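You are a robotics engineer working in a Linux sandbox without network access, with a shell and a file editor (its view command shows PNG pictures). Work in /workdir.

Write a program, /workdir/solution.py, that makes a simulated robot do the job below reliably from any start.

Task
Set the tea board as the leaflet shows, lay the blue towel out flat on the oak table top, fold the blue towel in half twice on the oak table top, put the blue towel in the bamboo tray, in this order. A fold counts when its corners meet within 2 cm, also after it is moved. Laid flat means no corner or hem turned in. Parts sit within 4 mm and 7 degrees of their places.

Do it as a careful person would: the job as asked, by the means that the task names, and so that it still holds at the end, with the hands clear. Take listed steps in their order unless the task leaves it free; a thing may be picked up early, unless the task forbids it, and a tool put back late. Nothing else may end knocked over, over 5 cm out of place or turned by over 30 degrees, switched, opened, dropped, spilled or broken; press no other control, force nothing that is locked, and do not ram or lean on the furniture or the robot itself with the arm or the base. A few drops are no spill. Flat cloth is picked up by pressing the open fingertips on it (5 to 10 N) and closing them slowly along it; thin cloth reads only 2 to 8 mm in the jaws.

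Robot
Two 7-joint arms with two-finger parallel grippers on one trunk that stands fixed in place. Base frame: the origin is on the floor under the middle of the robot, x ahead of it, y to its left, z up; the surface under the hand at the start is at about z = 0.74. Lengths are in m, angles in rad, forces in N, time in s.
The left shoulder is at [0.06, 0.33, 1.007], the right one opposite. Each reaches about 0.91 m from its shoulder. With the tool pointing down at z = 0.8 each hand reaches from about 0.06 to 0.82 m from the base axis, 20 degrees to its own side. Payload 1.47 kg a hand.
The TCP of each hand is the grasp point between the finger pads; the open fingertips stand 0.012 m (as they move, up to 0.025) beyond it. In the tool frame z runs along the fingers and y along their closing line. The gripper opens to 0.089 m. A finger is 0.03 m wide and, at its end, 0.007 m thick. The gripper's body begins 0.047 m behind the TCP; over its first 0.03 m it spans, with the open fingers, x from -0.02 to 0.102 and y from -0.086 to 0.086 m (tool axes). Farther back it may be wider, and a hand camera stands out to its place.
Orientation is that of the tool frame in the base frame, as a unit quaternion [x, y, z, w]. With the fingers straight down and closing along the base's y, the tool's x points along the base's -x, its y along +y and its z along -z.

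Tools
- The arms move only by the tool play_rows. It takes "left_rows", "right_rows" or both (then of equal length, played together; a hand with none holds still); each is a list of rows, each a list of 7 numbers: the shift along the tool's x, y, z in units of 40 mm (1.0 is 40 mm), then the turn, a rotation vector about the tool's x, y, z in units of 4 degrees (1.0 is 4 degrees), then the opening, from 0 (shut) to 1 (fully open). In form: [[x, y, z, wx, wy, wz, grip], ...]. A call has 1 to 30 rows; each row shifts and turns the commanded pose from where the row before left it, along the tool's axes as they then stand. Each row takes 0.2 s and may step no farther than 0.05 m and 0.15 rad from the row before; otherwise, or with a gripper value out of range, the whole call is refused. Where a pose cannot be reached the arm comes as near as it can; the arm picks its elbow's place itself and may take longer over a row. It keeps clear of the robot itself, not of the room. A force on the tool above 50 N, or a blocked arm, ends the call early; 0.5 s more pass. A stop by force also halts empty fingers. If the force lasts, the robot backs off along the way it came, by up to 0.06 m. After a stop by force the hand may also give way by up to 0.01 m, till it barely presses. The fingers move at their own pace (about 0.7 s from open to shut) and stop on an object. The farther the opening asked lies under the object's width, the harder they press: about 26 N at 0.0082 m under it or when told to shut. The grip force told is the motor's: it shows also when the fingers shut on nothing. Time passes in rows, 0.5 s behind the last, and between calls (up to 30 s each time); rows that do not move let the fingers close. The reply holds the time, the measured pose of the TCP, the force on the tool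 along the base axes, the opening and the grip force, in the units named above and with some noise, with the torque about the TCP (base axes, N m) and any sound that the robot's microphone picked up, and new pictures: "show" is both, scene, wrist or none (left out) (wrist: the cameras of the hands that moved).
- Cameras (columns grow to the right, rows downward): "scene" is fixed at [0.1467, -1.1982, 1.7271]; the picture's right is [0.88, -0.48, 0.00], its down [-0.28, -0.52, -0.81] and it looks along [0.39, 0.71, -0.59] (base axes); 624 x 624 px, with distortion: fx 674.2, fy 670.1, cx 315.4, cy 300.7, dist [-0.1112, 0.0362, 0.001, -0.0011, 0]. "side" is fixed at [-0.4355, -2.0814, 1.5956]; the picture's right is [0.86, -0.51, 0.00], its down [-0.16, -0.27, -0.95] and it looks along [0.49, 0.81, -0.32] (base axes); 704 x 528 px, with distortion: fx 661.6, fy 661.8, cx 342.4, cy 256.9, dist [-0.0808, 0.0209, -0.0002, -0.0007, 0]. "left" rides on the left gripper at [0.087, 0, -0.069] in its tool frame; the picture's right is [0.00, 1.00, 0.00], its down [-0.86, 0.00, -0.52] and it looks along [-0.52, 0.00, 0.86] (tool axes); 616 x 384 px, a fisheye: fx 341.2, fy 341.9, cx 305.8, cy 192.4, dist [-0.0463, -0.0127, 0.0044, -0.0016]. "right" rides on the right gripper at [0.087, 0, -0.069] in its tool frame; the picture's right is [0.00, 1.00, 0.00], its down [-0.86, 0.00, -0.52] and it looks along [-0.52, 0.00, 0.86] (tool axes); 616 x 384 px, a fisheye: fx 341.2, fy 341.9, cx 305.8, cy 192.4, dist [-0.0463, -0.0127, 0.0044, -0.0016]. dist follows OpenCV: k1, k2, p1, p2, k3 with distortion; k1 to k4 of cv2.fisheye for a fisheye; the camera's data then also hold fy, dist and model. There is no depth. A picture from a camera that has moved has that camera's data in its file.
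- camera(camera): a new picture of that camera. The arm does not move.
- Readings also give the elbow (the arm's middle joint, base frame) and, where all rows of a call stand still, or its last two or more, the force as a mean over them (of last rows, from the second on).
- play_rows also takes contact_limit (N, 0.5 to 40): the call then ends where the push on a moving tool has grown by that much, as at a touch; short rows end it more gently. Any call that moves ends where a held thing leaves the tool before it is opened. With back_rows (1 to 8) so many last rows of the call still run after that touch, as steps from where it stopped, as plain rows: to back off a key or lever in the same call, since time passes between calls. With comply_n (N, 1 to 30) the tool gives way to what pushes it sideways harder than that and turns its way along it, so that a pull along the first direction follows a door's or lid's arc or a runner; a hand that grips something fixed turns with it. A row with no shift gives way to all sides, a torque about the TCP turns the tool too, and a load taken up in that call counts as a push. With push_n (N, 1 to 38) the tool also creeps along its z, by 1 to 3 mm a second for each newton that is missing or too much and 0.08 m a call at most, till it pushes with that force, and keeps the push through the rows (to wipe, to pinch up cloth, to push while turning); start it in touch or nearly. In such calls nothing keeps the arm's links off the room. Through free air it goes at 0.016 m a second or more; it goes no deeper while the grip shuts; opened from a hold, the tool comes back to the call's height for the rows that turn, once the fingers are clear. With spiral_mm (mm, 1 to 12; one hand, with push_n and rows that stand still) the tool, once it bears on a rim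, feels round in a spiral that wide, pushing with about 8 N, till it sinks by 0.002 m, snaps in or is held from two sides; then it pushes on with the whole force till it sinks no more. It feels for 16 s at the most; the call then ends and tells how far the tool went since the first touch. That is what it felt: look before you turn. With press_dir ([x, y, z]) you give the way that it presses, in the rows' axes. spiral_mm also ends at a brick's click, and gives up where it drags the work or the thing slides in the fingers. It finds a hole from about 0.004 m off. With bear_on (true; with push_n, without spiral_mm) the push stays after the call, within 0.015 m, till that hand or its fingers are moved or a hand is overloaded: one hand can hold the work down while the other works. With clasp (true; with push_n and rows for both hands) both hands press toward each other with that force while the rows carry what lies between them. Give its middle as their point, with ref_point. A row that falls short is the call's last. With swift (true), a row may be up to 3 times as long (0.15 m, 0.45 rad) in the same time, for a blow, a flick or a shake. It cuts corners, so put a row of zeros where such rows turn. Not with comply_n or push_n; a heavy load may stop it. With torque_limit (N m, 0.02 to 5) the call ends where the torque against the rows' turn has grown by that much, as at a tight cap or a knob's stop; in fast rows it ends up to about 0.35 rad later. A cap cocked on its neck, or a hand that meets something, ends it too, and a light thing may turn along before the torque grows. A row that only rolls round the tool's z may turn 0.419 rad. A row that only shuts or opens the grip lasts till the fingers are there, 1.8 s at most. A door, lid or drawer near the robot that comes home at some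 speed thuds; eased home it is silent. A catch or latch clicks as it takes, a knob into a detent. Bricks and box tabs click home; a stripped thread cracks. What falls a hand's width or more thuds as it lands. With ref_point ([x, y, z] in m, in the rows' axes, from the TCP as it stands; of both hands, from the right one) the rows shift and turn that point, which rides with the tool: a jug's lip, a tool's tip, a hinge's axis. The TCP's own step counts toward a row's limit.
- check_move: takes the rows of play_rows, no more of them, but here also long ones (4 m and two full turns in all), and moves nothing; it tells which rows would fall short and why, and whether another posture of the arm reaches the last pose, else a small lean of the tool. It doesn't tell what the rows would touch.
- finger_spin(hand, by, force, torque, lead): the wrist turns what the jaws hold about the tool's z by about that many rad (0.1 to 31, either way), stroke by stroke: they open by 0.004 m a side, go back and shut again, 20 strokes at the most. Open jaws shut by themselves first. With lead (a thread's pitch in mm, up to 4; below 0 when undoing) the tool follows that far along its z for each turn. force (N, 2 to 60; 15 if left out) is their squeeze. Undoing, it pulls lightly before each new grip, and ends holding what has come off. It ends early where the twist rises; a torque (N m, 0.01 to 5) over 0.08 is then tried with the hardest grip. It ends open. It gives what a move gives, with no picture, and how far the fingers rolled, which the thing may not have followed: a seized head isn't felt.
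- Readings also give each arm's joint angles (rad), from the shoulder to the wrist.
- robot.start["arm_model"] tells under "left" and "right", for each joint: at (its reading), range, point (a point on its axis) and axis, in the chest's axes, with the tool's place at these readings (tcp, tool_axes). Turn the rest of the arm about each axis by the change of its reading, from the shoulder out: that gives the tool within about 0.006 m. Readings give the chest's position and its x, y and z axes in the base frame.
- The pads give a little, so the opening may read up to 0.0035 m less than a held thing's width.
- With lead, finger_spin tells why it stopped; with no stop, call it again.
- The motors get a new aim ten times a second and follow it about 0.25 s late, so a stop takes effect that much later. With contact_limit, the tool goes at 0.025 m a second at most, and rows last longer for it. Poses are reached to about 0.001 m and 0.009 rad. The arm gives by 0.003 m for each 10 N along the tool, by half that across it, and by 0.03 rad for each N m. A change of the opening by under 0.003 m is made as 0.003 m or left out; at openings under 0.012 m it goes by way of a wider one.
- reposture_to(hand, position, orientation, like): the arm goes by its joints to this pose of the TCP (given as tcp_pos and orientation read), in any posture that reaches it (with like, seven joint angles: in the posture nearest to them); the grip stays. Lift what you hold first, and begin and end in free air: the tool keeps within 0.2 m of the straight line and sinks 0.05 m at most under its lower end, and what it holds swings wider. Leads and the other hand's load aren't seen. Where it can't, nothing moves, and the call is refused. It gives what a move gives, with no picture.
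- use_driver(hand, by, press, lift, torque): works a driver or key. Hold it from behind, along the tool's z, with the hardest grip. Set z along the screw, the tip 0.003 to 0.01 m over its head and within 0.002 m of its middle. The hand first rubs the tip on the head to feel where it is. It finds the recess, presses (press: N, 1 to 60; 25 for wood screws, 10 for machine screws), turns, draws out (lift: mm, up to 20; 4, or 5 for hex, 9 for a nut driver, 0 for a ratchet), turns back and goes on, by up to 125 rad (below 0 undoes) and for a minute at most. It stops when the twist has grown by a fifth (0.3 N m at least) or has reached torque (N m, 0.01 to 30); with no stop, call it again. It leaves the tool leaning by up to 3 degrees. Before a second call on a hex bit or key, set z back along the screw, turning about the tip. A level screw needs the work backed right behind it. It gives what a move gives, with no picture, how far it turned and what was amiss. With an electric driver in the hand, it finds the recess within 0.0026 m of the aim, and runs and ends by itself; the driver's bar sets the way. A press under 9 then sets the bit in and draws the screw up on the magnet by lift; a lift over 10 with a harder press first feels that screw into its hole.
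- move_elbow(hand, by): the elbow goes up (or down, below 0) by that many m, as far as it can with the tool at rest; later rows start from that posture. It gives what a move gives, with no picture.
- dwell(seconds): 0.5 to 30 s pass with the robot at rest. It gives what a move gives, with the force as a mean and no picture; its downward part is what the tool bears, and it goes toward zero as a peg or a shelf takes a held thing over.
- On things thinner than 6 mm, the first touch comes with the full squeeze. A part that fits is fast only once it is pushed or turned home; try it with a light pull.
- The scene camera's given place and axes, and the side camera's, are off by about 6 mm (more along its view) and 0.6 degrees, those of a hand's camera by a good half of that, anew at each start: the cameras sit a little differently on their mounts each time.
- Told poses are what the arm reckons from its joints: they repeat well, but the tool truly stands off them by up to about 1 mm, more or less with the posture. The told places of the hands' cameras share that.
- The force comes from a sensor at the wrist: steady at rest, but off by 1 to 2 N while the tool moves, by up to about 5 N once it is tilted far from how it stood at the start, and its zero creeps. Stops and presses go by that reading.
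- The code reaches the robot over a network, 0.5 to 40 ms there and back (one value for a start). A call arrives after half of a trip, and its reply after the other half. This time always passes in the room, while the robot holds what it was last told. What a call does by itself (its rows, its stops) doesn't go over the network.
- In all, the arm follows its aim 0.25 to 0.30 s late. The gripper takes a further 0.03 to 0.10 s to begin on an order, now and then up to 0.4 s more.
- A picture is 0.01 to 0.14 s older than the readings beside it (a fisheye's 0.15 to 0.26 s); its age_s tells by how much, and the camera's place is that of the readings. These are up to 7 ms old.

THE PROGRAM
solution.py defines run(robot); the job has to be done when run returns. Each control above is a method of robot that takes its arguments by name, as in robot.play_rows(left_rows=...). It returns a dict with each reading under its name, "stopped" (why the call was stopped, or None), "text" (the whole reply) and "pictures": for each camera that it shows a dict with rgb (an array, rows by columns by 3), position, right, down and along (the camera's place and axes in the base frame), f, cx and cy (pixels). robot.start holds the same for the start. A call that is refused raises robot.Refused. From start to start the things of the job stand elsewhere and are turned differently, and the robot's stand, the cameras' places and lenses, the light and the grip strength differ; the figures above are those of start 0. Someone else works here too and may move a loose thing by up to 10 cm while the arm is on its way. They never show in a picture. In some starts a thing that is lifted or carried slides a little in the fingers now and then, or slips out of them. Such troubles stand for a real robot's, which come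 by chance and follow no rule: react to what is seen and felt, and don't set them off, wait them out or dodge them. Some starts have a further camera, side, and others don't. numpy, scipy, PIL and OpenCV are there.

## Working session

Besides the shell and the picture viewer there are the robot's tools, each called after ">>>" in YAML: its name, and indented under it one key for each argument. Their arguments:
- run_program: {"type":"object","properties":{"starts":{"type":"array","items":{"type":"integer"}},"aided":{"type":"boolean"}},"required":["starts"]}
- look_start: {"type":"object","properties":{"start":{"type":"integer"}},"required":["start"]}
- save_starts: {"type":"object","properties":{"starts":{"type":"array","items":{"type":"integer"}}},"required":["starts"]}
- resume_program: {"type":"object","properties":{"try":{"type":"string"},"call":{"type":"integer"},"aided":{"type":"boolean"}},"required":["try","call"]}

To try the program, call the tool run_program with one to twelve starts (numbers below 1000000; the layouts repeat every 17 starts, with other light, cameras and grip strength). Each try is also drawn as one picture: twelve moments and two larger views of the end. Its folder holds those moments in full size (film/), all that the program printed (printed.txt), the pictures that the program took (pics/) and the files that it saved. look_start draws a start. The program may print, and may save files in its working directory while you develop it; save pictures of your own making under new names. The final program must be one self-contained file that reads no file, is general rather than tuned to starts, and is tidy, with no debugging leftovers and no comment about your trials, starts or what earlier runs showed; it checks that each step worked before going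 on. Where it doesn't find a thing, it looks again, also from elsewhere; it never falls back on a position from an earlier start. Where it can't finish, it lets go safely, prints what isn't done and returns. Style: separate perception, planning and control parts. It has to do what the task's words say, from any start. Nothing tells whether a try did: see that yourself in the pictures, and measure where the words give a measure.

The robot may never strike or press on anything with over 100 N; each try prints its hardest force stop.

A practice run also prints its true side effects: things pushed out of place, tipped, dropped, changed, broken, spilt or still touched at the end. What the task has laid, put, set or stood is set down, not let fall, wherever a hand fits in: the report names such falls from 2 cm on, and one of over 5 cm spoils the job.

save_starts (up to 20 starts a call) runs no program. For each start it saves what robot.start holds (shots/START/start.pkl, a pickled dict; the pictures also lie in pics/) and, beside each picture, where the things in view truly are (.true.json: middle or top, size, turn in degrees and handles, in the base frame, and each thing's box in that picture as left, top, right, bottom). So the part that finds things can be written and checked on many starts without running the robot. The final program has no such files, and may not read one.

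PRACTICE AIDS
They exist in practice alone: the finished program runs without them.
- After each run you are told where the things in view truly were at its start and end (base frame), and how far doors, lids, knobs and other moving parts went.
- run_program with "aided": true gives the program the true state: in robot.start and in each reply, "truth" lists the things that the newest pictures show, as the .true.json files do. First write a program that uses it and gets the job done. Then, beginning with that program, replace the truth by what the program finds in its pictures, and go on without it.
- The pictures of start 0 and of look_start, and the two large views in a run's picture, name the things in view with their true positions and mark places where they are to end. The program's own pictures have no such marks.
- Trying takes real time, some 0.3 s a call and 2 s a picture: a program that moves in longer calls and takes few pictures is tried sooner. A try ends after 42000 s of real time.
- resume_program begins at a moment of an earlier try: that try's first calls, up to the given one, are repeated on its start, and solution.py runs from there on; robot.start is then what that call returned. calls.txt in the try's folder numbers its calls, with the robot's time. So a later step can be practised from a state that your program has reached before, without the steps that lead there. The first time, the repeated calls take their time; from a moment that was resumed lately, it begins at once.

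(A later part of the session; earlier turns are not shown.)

```bash
cd /workdir; wc -l parts/*.py dev/wrap.py dev/exp34.py dev/mock.py; cat build.sh; cat parts/44_cloth_plan.py
```

```text
    16 parts/00_head.py
    87 parts/10_geometry.py
    72 parts/20_view.py
   275 parts/22_tea_sight.py
    90 parts/24_table_sight.py
    61 parts/25_tray_sight.py
   190 parts/26_cloth_sight.py
   168 parts/40_plan.py
   523 parts/44_cloth_plan.py
   142 parts/50_control.py
    70 parts/60_station.py
   312 parts/70_tea.py
   180 parts/75_cloth_hands.py
   247 parts/80_towel.py
   118 dev/wrap.py
    84 dev/exp34.py
    77 dev/mock.py
  2712 total
#!/bin/bash
# usage: build.sh dev/expN.py
cd /workdir && cat parts/*.py dev/wrap.py "$@" > solution.py && python3 -c "import ast;ast.parse(open('solution.py').read())" && wc -l solution.py

# ---------------------------------------------------------------- planning: handling the towel

TIP = finger_reach(0.0)
NEAREST = 0.22              # that a hand on the table should come to its shoulder


@dataclass
class Hold:
    """Where the open fingertips land: to either side of a point, along a way. With a tilt the
    hand leans, so that the finger behind bears too when it lands beside the cloth.
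    thickest is the most that the jaws read when they have what is meant."""
    point: np.ndarray
    way: float
    opening: float
    tilt: float = 0.0
    thickest: float = MAX_OPENING

    def pose(self, yaw, z):
        pose = Pose(at(self.point, z), yaw, self.tilt * heading(self.way))
        return pose.shifted(-finger_reach(self.opening) * pose.axes[:, 2])


def edge_hold(point, inward, depth):
    """One finger lands on the table beside the outline, the other at some depth within it."""
    return Hold(point + (depth - 0.012) / 2 * heading(inward), inward, depth + 0.012, 0.03)


@dataclass
class Lay:
    """A place for cloth of some length, and the way along which the hands drag it there."""
    length: float
    middle: np.ndarray = field(default_factory=lambda: np.zeros(2))
    way: float = 0.0
    merit: float = 0.0

    HELD = 0.028            # of the length, in and beyond the jaws
    SLIDE = 0.075           # how far the lower hem is dragged
    ONWARD = 0.024          # how far the hands go on along the table afterward
    DESCENT = ((0.0, 0.028), (0.028, 0.0), (0.078, -0.012), (0.133, -0.032))    # way made, and the lower hem's height

    def track(self):
        """The way of the fingertips, or of the point between them, with heights over the table.
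        It sinks slowly while the lower hem touches down, so that this trails and isn't tucked under."""
        free, last = self.length - self.HELD, self.length / 2 - self.HELD
        stops = [(last - free - self.SLIDE + made, free + height) for made, height in self.DESCENT]
        return np.array([at(self.middle + ahead * heading(self.way), height)
                         for ahead, height in stops + [(last - 0.024, 0.05), (last, 0.014)]])

    def leans(self):
        return [np.zeros(2)] * len(self.track())

    def lowest(self, hand):
        """How high over the table a hand's fingertips have to stay."""
        return 0.0

    def across(self):
        """From the right hand to the left one."""
        side = left_of(heading(self.way))
        return side if side[1] > 0 else -side

    def ends(self, hand, hands, z):
        """Where one of the hands has its fingertips at first, and at the very last."""
        aside = self.across() * math.copysign(SIDE / 2 - 0.03, SHOULDER[hand][1]) * (len(hands) == 2)
        places = self.track()[[0, -1]]
        return at(places[:, :2] + [aside, aside + self.ONWARD * heading(self.way)], z + places[:, 2].clip(self.lowest(hand)))


@dataclass
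class Grasp:
    """Holds for one hand or both, the yaws to take them at, and how far the hands turn afterward."""
    holds: dict
    yaws: dict
    turn: float
    merit: float


class Surroundings:
    """The bare table that the towel may lie on, the things that the hands must keep clear of,
    and the places that a hand has failed to get to."""

    def __init__(self, table, board, tray, clutter, z, barred):
        self.z, self.barred, self.tray = z, barred, tray
        rim, outs = tray.rim(41)
        self.clutter = np.vstack([clutter] + [at(rim + side * 0.003 * outs, z + TRAY_RIM) for side in (-1, 1)])
        self.inland = table.inland()
        on_board = np.all(abs(turned(MAP_GRID - board.middle[:2], -board.yaw)) < BOARD_SIZE / 2, -1)
        free = table.surface() & (self.inland > 0.005) & ~on_board & (tray.beyond(MAP_GRID) > 0.003)
        self.room = (ndimage.distance_transform_edt(free) - ndimage.distance_transform_edt(~free) - 0.5) * MAP_STEP

    def room_at(self, points):
        """How far points are from anything but bare table."""
        return self.room[map_cells(points)]

    def inland_at(self, points):
        return self.inland[map_cells(points)]

    def is_barred(self, hand, hold):
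        """Whether the hand has failed to get there, or might pinch the tray's wall through the cloth."""
        swept = hold.point + np.linspace(-0.5, 0.5, 9)[:, None] * hold.opening * heading(hold.way)
        return (abs(self.tray.beyond(swept)).min() < 0.02
                or any(hand == other and norm(hold.point - place) < 0.02 for other, place in self.barred))


def tips_pose(place, yaw, lean):
    """The pose with the shut fingertips at a place."""
    pose = Pose(place, yaw, np.asarray(lean))
    return pose.shifted(-TIP * pose.axes[:, 2])


def lower_finger_at(place, yaw, way, lean, opening):
    """The pose of a hand that leans back against a way, with its lower fingertip's inner edge at a place."""
    pose = Pose(place, yaw, -lean * heading(way))
    across = at(-heading(way) * math.cos(lean), math.sin(lean))
    return pose.shifted(opening / 2 * across - finger_reach(opening) * pose.axes[:, 2])


def fingertips_at(hand, place, yaw, lean=(0.0, 0.0)):
    """The same, leaning outward if the arm needs that."""
    outward = unit(place[:2] - SHOULDER[hand][:2])
    for angle in np.arange(0.0, 1.2, 0.05):
        pose = tips_pose(place, yaw, lean + outward * angle)
        if arm_stretch(hand, pose) < EASY_STRETCH + 0.03 * (place[2] < 0.8):
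            break
    return pose


def closing_line(pose, way):
    """The level line that a hand's fingers close along, in the sense nearer to a way."""
    line = unit(at(pose.axes[:, 1], 0.0))
    return line * np.sign(line[:2] @ heading(way))


def hand_points(pose, opening):
    """Points all over a hand, as clutter for the other one."""
    shares = np.array(list(itertools.product((0, 0.5, 1), (0, 1), (0, 0.5, 1))))
    local = np.vstack([low + shares * (high - low) for low, high in hand_boxes(opening)])
    return pose.p + np.vstack([local, local * [1, -1, 1]]) @ pose.axes.T


def arms_apart(places):
    """How far the right arm stays to the right of the left hand, and the left arm to the left of the right one."""
    gaps = []
    for hand, side in (("right", 1), ("left", -1)):
        arm, other = places[hand] - SHOULDER[hand][:2], places[OTHER[hand]] - SHOULDER[hand][:2]
        beyond = other @ unit(arm) > norm(arm)
        gaps.append(norm(other - arm) if beyond else side * other @ left_of(unit(arm)))
    return min(gaps)


def plan_lay(around, hands, lay, width, ways):
    """The lay at its best place and along the best of the ways; or None. With no width, the cloth
    hangs from a tip. It stays over the table all the while, in case it slips."""
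    half, along = lay.length / 2, np.linspace(0, 1, 7)[:, None]
    edge = np.array([[half, 0], [half, width / 2], [-half, width / 2], [-half, 0]] if width else
                    [[half, 0], [half, 0.03], [-0.3 * half, 0.11], [-half, 0.02]])
    shape = np.vstack([a + along * (b - a) for a, b in zip(edge, edge[1:])])
    shape = np.vstack([shape, shape * [1, -1], shape * [1, 0]])
    slid = shape[shape[:, 0] < -0.9 * half] - [lay.SLIDE, 0.0]
    middles = MAP_GRID[::2][around.room[::2] > 0.07]

    def merits(way):
        hung = middles[:, None] + turned(slid, way)
        room = np.hstack([around.room_at(middles[:, None] + turned(shape, way)), around.room_at(hung) + 0.03])
        merit = (-10 * np.mean(np.maximum(0.05 - room, 0) ** 2, 1) / 0.05 - 4 * np.maximum(0.008 - room.min(1), 0)
                 - np.maximum(0.05 - around.inland_at(hung).min(1), 0) - 0.02 * abs(math.sin(way)) * (len(hands) == 2))
        for hand in SHOULDER:
            merit -= 0.5 * (np.linalg.norm(middles - SHOULDER[hand][:2], axis=1) - 0.62).clip(0)
        for hand in hands:
            ends = replace(lay, way=way).ends(hand, hands, 0.0)
            for place, limit in zip(ends, (0.66 - 0.5 * (lay.length - SIDE), 0.67)):
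                reach = np.linalg.norm(middles + place[:2] - SHOULDER[hand][:2], axis=1)
                merit -= np.maximum(reach - limit, NEAREST - reach).clip(0) + 0.02 * reach / len(hands)
        return merit

    def hands_fit(placed):
        return all(max(hand_room(fingertips_at(hand, placed.ends(hand, hands, around.z)[1], placed.way + side),
                                 0.04, around.clutter) for side in (-math.pi / 2, math.pi / 2)) > 0.009 for hand in hands)

    table = np.array([merits(way) for way in ways])
    ranked = zip(*np.unravel_index(np.argsort(-table, axis=None)[:3000:6], table.shape))
    return next(filter(hands_fit, (replace(lay, middle=middles[j], way=ways[i], merit=table[i, j]) for i, j in ranked)), None)


def plan_grasp(holds, around, yaws_now, turn=0.0, lay=None):
    """The best yaws for holds, such that the hands still fit when they have turned by turn and
    stand at the end of the lay. The merit is the least room; None if there is none."""
    def options(hand):
        hold, found = holds[hand], []
        for yaw in wrap(hold.way + math.pi / 2, math.pi) + math.pi * np.arange(-3, 4):
            first = last = hold.pose(yaw, around.z)
            if lay:
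                last = fingertips_at(hand, lay.ends(hand, holds, around.z)[1], yaw + turn, lay.leans()[-1])
            if wrist_allows(hand, first) and wrist_allows(hand, last) and not around.is_barred(hand, hold):
                room = min(3 * hand_room(first, hold.opening, around.clutter) - 0.009,
                           3 * hand_room(last, 0.03, around.clutter) - 0.009,
                           FULL_STRETCH - arm_stretch(hand, first), norm(hold.point - SHOULDER[hand][:2]) - NEAREST + 0.02)
                found.append((first, last, room))
        return found

    best = None
    for choice in itertools.product(*map(options, holds)):
        room = min(0.03, *(room for _, _, room in choice))
        if len(choice) == 2:
            opening = max(hold.opening for hold in holds.values())
            room = min(room, *(hand_room(choice[0][k], opening, hand_points(choice[1][k], opening)) - 0.012 for k in (0, 1)))
        yaws = {hand: first.yaw for hand, (first, _, _) in zip(holds, choice)}
        merit = room - 0.0005 * sum(abs(yaws[hand] - yaws_now[hand]) for hand in holds)
        if room > 0 and (best is None or merit > best.merit):
            best = Grasp(holds, yaws, turn, merit)
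    return best


# ---------------------------------------------------------------- planning: spreading the towel

def hold_at(cloth, index, depth):
    return edge_hold(cloth.outline[index], angle_of(cloth.inward[index]), depth)


def corner_holds(cloth, corner, side, depth):
    """Holds on one side of a corner (0 is the counterclockwise one), each with its worth."""
    inward = angle_of(corner.sides[side]) + (math.pi / 2, -math.pi / 2)[side]
    for inset, worth in ((0.022, 1.0), (0.036, 0.7), (0.052, 0.4)):
        distances = np.linalg.norm(cloth.outline - corner.point - (inset + 0.4 * corner.missing) * corner.sides[side], axis=1)
        index = np.argmin(distances)
        if inset < 0.03 or (distances[index] < 0.005 and cloth.inward[index] @ heading(inward) > 0.92):
            yield edge_hold(cloth.outline[index], inward, depth), worth


def hold_pairs(cloth, depth):
    """Pairs of holds as (worth, hold, hold, whether both are at corners). Hung from the two ends
    of a hem the towel comes flat; from a corner and another place it shows that corner's neighbour."""
    def is_direct(first, last):
        way = cloth.stretch(first, last)
        return len(way) * cloth.PACE < 1.15 * norm(cloth.outline[way[0]] - cloth.outline[way[-1]]) + 0.02

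    straight = np.exp(-(ndimage.maximum_filter1d(abs(cloth.bends(7)), 11, mode="wrap") / 0.7) ** 2)
    for a, b in itertools.permutations(cloth.corners, 2):
        apart, direct = norm(a.point - b.point), is_direct(a.index, b.index)
        if 0.14 < apart < SIDE + 0.02:
            worth = a.chance * b.chance * (1.0 if direct else 0.55) * min(1.0, 0.2 + 3 * apart)
            for (first, x), (second, y) in itertools.product(corner_holds(cloth, a, 0, depth), corner_holds(cloth, b, 1, depth)):
                yield worth * x * y, first, second, direct and apart > SIDE - 0.04
    for corner, side in itertools.product(cloth.corners, (0, 1)):
        for index in range(0, len(cloth.outline), 6):
            ends = (corner.index, index) if side == 0 else (index, corner.index)
            way, apart = cloth.stretch(*ends), norm(cloth.outline[index] - corner.point)
            if 0.14 < apart < SIDE and len(way) < 0.55 * len(cloth.outline):
                on_hem = cloth.hem[way].mean() * cloth.hem[index] * is_direct(*ends)
                worth = (corner.chance * straight[index] * (0.08 + 0.14 * cloth.level[index] + 1.5 * apart * on_hem)
                         * min(1.0, 0.3 / (len(way) * cloth.PACE)))
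                for first, x in corner_holds(cloth, corner, side, depth):
                    yield worth * x, first, hold_at(cloth, index, depth), False


def plan_two_hand_spread(cloth, around, yaws_now, depth, turn_over=False):
    """A grasp and a lay that drags the cloth after the hands, with the same face up unless it is to turn over; or None."""
    lays, best, best_worth = {}, None, 0.015
    for worth, a, b, whole_hem in sorted(hold_pairs(cloth, depth), key=lambda pair: -pair[0])[:150]:
        for right, left in ((a, b), (b, a)):
            across = left.point - right.point
            if worth <= best_worth or unit(across)[1] < -0.35 or arms_apart({"left": left.point, "right": right.point}) < 0.115:
                continue
            way = 0.0 if ((cloth.middle - right.point) @ left_of(across) > 0) != turn_over else math.pi
            if (way, whole_hem) not in lays:
                lays[way, whole_hem] = plan_lay(around, list(SHOULDER), Lay(SIDE if whole_hem else SIDE + 0.04), SIDE,
                                                way + np.radians(np.arange(-20, 21, 5)))
            lay = lays[way, whole_hem]
            if lay is None:
                continue
            turn = wrap(angle_of(lay.across()) - angle_of(across))
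            grasp = plan_grasp({"right": right, "left": left}, around, yaws_now, turn, lay)
            merit = grasp and worth * (0.85 + 5 * grasp.merit) * (1 - 0.1 * abs(turn)) * math.exp(2 * lay.merit)
            if grasp and merit > best_worth:
                best, best_worth = (grasp, lay), merit
    return best


def plan_turn(hand, hold, facing, lay, around, yaws_now):
    """A grasp for one hand, which then turns what faces one way into the way of the lay; or None."""
    turn = wrap(lay.way - facing)
    grasps = [plan_grasp({hand: hold}, around, yaws_now, choice, lay) for choice in (turn, turn - math.copysign(2 * math.pi, turn))]
    return max(filter(None, grasps), key=lambda grasp: grasp.merit - 0.003 * abs(grasp.turn), default=None)


def best_plan(plans):
    return max((plan for plan in plans if plan[0]), default=None,
               key=lambda plan: plan[0].merit + plan[1].merit - 0.004 * abs(plan[0].turn))


def plan_tip_lay(around, hand):
    return plan_lay(around, [hand], Lay(1.3 * SIDE), 0.0, np.radians(np.arange(0, 360, 15)))


def plan_hanging(holds, around, yaws_now, middle):
    """A grasp for one hand at the worthiest hold that it can take, and a lay; or None."""
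    lays = {hand: plan_tip_lay(around, hand) for hand in SHOULDER}
    for _, hold in sorted(holds, key=lambda entry: -entry[0]):
        plan = best_plan((plan_turn(hand, hold, angle_of(hold.point - middle), lay, around, yaws_now), lay)
                         for hand, lay in lays.items() if lay)
        if plan:
            return plan
    return None


def plan_one_hand_spread(cloth, around, yaws_now, depth):
    """Like plan_two_hand_spread, for one hand: hung from one tip, all of the cloth comes loose."""
    holds = [(worth * (0.2 + corner.chance + max(0.0, corner.sides[0] @ corner.sides[1])), hold)
             for corner in cloth.corners for side in (0, 1) for hold, worth in corner_holds(cloth, corner, side, depth)]
    holds += [(0.1 * cloth.level[index], hold_at(cloth, index, depth)) for index in range(0, len(cloth.outline), 12)]
    return plan_hanging(holds, around, yaws_now, cloth.middle)


def plan_unfold(open_side, cloth, around, yaws_now, opening):
    """The same for a towel that lies in layers, which are thought to be loose toward open_side.
    A small pinch on top of them takes only the uppermost."""
    holds = [(unit(corner.point - cloth.middle) @ heading(open_side),
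              Hold(corner.point + 0.042 * unit(corner.sides.sum(0)), angle_of(side), opening))
             for corner in cloth.corners for side in corner.sides]
    holds += [(-1.0, Hold(cloth.middle + 0.01 * way, angle_of(way), opening)) for way in spokes(6)]
    return plan_hanging(holds, around, yaws_now, cloth.middle)


def corner_strokes(frame, leeway):
    """Strokes out along the diagonal at the corners that look short."""
    inwards = [unit(frame.corners.mean(0) - corner) for corner in frame.corners]
    return [Hold(corner + max(0.048, 2 * gap + 0.004) * inward, angle_of(inward), 0.08)
            for corner, inward, gap in zip(frame.corners, inwards, frame.gaps) if gap > leeway]


def hem_strokes(cloth, way, leeway):
    """Strokes across the hem that faces a way, where that looks short; the shortest place first."""
    found = []
    for share in np.linspace(0.15, 0.85, 8):
        near, far = cloth.frame.between(cloth.frame.facing(way), share)
        line = near + np.linspace(-0.015, 0.03, 46)[:, None] * unit(far - near)
        point = line[np.argmax(cloth.at(cloth.mask * 1.0, line) > 0.5)]
        found.append((SIDE - norm(far - point) - 0.004 * abs(share - 0.5), Hold(point, angle_of(far - near), 0.05)))
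    return [stroke for short, stroke in sorted(found, key=lambda entry: -entry[0]) if short > leeway]


def plan_stroke(stroke, around, yaws_now):
    grasps = [plan_grasp({hand: stroke}, around, yaws_now) for hand in SHOULDER]
    return max(filter(None, grasps), default=None,
               key=lambda grasp: grasp.merit - 0.05 * norm(stroke.point - SHOULDER[next(iter(grasp.holds))][:2]))


# ---------------------------------------------------------------- planning: folding and stowing
# For the first fold the towel's middle line is pinched up, so that the halves hang side by side. They are
# laid down with one end on the tray's rim, where a finger gets under both layers to turn that end over.

@dataclass
class Wall:
    """A place on a side of the tray: its outer foot, and a way from there into the tray."""
    foot: np.ndarray
    way: float

    def places(self, *stops):
        """Places by how far they are past the wall and over the table."""
        return np.array([at(self.foot + past * heading(self.way), height) for past, height in stops])


def tray_walls(tray):
    return [Wall(tray.middle - (TRAY_HALF + 0.0025) * heading(way), way) for way in tray.yaw + np.arange(4) * math.pi / 2]


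def wall_toward(tray, place):
    return max(tray_walls(tray), key=lambda wall: heading(wall.way) @ (tray.middle - place))


@dataclass
class FoldLay(Lay):
    """The lay of the first fold, along a wall. The fingers point back along the cloth at its end,
    and all the way if the arms would be cramped otherwise."""
    wall: Wall = None
    first_lean: float = 0.0

    OVER = 0.027            # how far the towel's end lies past the wall
    ONWARD = 0.0
    DESCENT = ((0.0, 0.045), (0.02, 0.022), (0.055, 0.009), (0.085, 0.0), (0.12, -0.013), (0.147, -0.034))
    LEANS = (0.0, 0.0, 0.0, 0.0, 0.0, 0.12, 0.42, 0.6)

    def leans(self):
        return [-max(lean, self.first_lean) * heading(self.way) for lean in self.LEANS]

    def rim_hand(self):
        return "left" if self.across() @ heading(self.wall.way) > 0 else "right"

    def lowest(self, hand):
        return (TRAY_RIM + 0.017) * (hand == self.rim_hand())


@dataclass
class Flip(Wall):
    """The second fold. The once folded towel lies along the way, from far before the wall to over past it."""
    far: float
    over: float
    yaw: float = 0.0
    last_lean: float = 0.7

    LEAN, OPENING = 0.7, 0.06           # of the hand as it scoops
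    OVERSHOOT = 0.008                   # the upper half falls short by some of this when it is let go, and when it is moved
    ARC = ((0.234, 0.065), (0.197, 0.1), (0.145, 0.115), (0.088, 0.105), (0.036, 0.07), (0.007, 0.037), (0.0, 0.019))
    LEANS = (-0.7, -0.6, -0.45, -0.2, 0.15, 0.5, 0.7)

    def scoop_poses(self, z):
        """The hand's way down into the tray, under the towel's end and up with it; and its pose once it has shut."""
        def pose(tip, opening):
            return lower_finger_at(tip + z * UP, self.yaw, self.way, self.LEAN, opening)

        tips = self.places((self.over + 0.042, 0.07), (self.over + 0.029, 0.022), (self.over + 0.027, 0.0105),
                           (0.012, 0.0105), (0.0075, 0.016), (0.007, 0.029))
        return [pose(tip, self.OPENING) for tip in tips], pose(tips[-1], 0.004)

    def arc(self):
        """The fingertips' way over to the far end, and the hand's leans on it. The hand turns late:
        the cloth, bent round the fingertips, is stiffer, and its corners do not droop."""
        end = self.over - 0.007 - self.far - self.OVERSHOOT
        return (self.places(*[(end + short, height) for short, height in self.ARC]),
                [min(lean, self.last_lean) * heading(self.way) for lean in self.LEANS])

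    def fitted(self, hand, around):
        """With the yaw and the greatest last lean that leave the hand room and the arm reach; and the least of those."""
        def room(flip):
            (way, leans), first = flip.arc(), flip.scoop_poses(around.z)[0][0]
            poses = [first] + [tips_pose(place + around.z * UP, flip.yaw, lean) for place, lean in zip(way, leans)]
            away = poses[-1].shifted(at(-0.03 * heading(self.way), 0.018))
            if not all(wrist_allows(hand, pose) for pose in poses):
                return -1.0
            return min(hand_room(away, 0.03, around.clutter), *(FULL_STRETCH - arm_stretch(hand, pose) for pose in poses))

        flips = [replace(self, yaw=yaw, last_lean=lean) for lean in (0.7, 0.6, 0.5, 0.4, 0.25)
                 for yaw in wrap(self.way + math.pi / 2, math.pi) + math.pi * np.arange(-2, 3)]
        best = max(flips, key=lambda flip: min(room(flip), 0.008) + 0.002 * flip.last_lean)
        return best, room(best)


def plan_fold_lay(around):
    """The best lay for the first fold that leads away from the robot."""
    def rated(wall, way, shift):
        foot = wall.foot + shift * heading(way)
        lay = FoldLay(SIDE / 2, foot + (FoldLay.OVER - SIDE / 2) * heading(wall.way), way, wall=wall)
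        lying = foot + turned(plane_grid((FoldLay.OVER - SIDE, -SIDE / 4), (-0.03, SIDE / 4 + 0.001), SIDE / 12), wall.way)
        first, last = np.transpose([[norm((end - SHOULDER[hand])[:2]) for end in lay.ends(hand, SHOULDER, 0.0)] for hand in SHOULDER])
        flip, room = Flip(foot, wall.way, SIDE - FoldLay.OVER, FoldLay.OVER).fitted(lay.rim_hand(), around)
        lacks = (around.room_at(lying).min() - 0.012, around.room_at(lying - lay.SLIDE * heading(way)).min() + 0.01,
                 room - 0.008, 0.7 - last.max(), 0.2 * (first.min() - 0.18))
        return replace(lay, merit=4 * np.minimum(lacks, 0).sum() + 0.04 * flip.last_lean - 0.2 * abs(shift - 0.025),
                       first_lean=float(np.clip((NEAREST + 0.02 - first.min()) / 0.25, 0.0, 0.4)))

    return max((rated(wall, wall.way + side, shift) for wall in tray_walls(around.tray) for side in (-math.pi / 2, math.pi / 2)
                for shift in np.arange(-0.005, 0.046, 0.01) if math.cos(wall.way + side) > 0.6), key=lambda lay: lay.merit)


def plan_first_fold(cloth, around, yaws_now):
    """A grasp on both ends of a middle line of the flat towel, and a lay; or None."""
    lay, plans = plan_fold_lay(around), []
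    for edge in (0, 1):
        lines = [cloth.frame.between(edge, share) for share in (0.085, 0.915)]
        right, left = sorted((Hold(cloth.halfway(a, b), angle_of(b - a), 0.044, thickest=0.004)
                              for a, b in lines), key=lambda hold: hold.point[1])
        if arms_apart({"left": left.point, "right": right.point}) > 0.13:
            turn = wrap(angle_of(lay.across()) - angle_of(left.point - right.point))
            plans.append((plan_grasp({"right": right, "left": left}, around, yaws_now, turn, lay), lay))
    return best_plan(plans)


def plan_second_fold(cloth, hand, around):
    """The flip for a once folded towel; None unless one end of it lies a little way past a wall."""
    wall = wall_toward(around.tray, cloth.middle)
    near, far = cloth.frame.between(cloth.frame.facing(wall.way), 0.5)
    near = cloth.view.slide_to(at(near, around.z + 0.004), around.z + TRAY_RIM + 0.005)[:2]
    way = angle_of(near - far)
    over = (near - wall.foot) @ heading(wall.way) / max(math.cos(way - wall.way), 0.1)
    foot = near - over * heading(way)
    if not (0.011 < over < 0.055 and norm(foot - wall.foot) < 0.07 and abs(wrap(way - wall.way)) < 0.3):
        return None
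    flip, room = Flip(foot, way, norm(foot - far), over).fitted(hand, around)
    return flip if room > 0 else None


@dataclass
class Stowing:
    """The folded towel's way into the tray. A leaning hand takes it by its nose, the second fold,
    which stands a little off the table, and draws it over a wall."""
    nose: np.ndarray
    way: float              # that the nose faces
    wall: Wall
    yaw: float

    LEAN, OPENING = 0.55, 0.04

    def pose(self, opening, z):
        """The hand as it shuts: its lower finger slides along the table and under the nose."""
        before = np.interp(opening, (0.008, self.OPENING), (-0.014, 0.012))
        tip = at(self.nose + before * heading(self.way), z + 0.007 * math.sin(self.LEAN))
        return lower_finger_at(tip, self.yaw, self.way, self.LEAN, max(opening, 0.005))

    def turn(self):
        return wrap(self.wall.way - self.way)

    def poses(self, z):
        """The hand's way with the towel."""
        end = TRAY_HALF + SIDE / 4 - 0.012
        places = self.wall.places((-0.04, 0.04), (0.02, 0.046), (end - 0.025, 0.044), (end, TRAY_FLOOR + 0.014))
        return [tips_pose(at(self.nose - 0.002 * heading(self.way), z + 0.018), self.yaw, -self.LEAN * heading(self.way))] + [
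            tips_pose(place + z * UP, self.yaw + self.turn(), -lean * heading(self.wall.way))
            for place, lean in zip(places, (0.7, 0.7, 0.6, 0.45))]


def plan_stowing(cloth, hand, fold, around):
    """The stowing of a towel whose second fold faces about that way; None if the hand cannot do it."""
    def room(stowing):
        first = stowing.pose(stowing.OPENING, around.z)
        poses = [first] + stowing.poses(around.z)
        if not all(wrist_allows(hand, pose) for pose in poses):
            return -1.0
        return min(hand_room(first, stowing.OPENING, around.clutter), *(FULL_STRETCH - arm_stretch(hand, pose) for pose in poses))

    nose, tail = cloth.frame.between(cloth.frame.facing(fold), 0.5)
    way, wall = angle_of(nose - tail), wall_toward(around.tray, cloth.middle)
    best = max((Stowing(nose, way, wall, yaw) for yaw in wrap(way + math.pi / 2, math.pi) + math.pi * np.arange(-2, 3)), key=room)
    return best if room(best) > 0 else None
```

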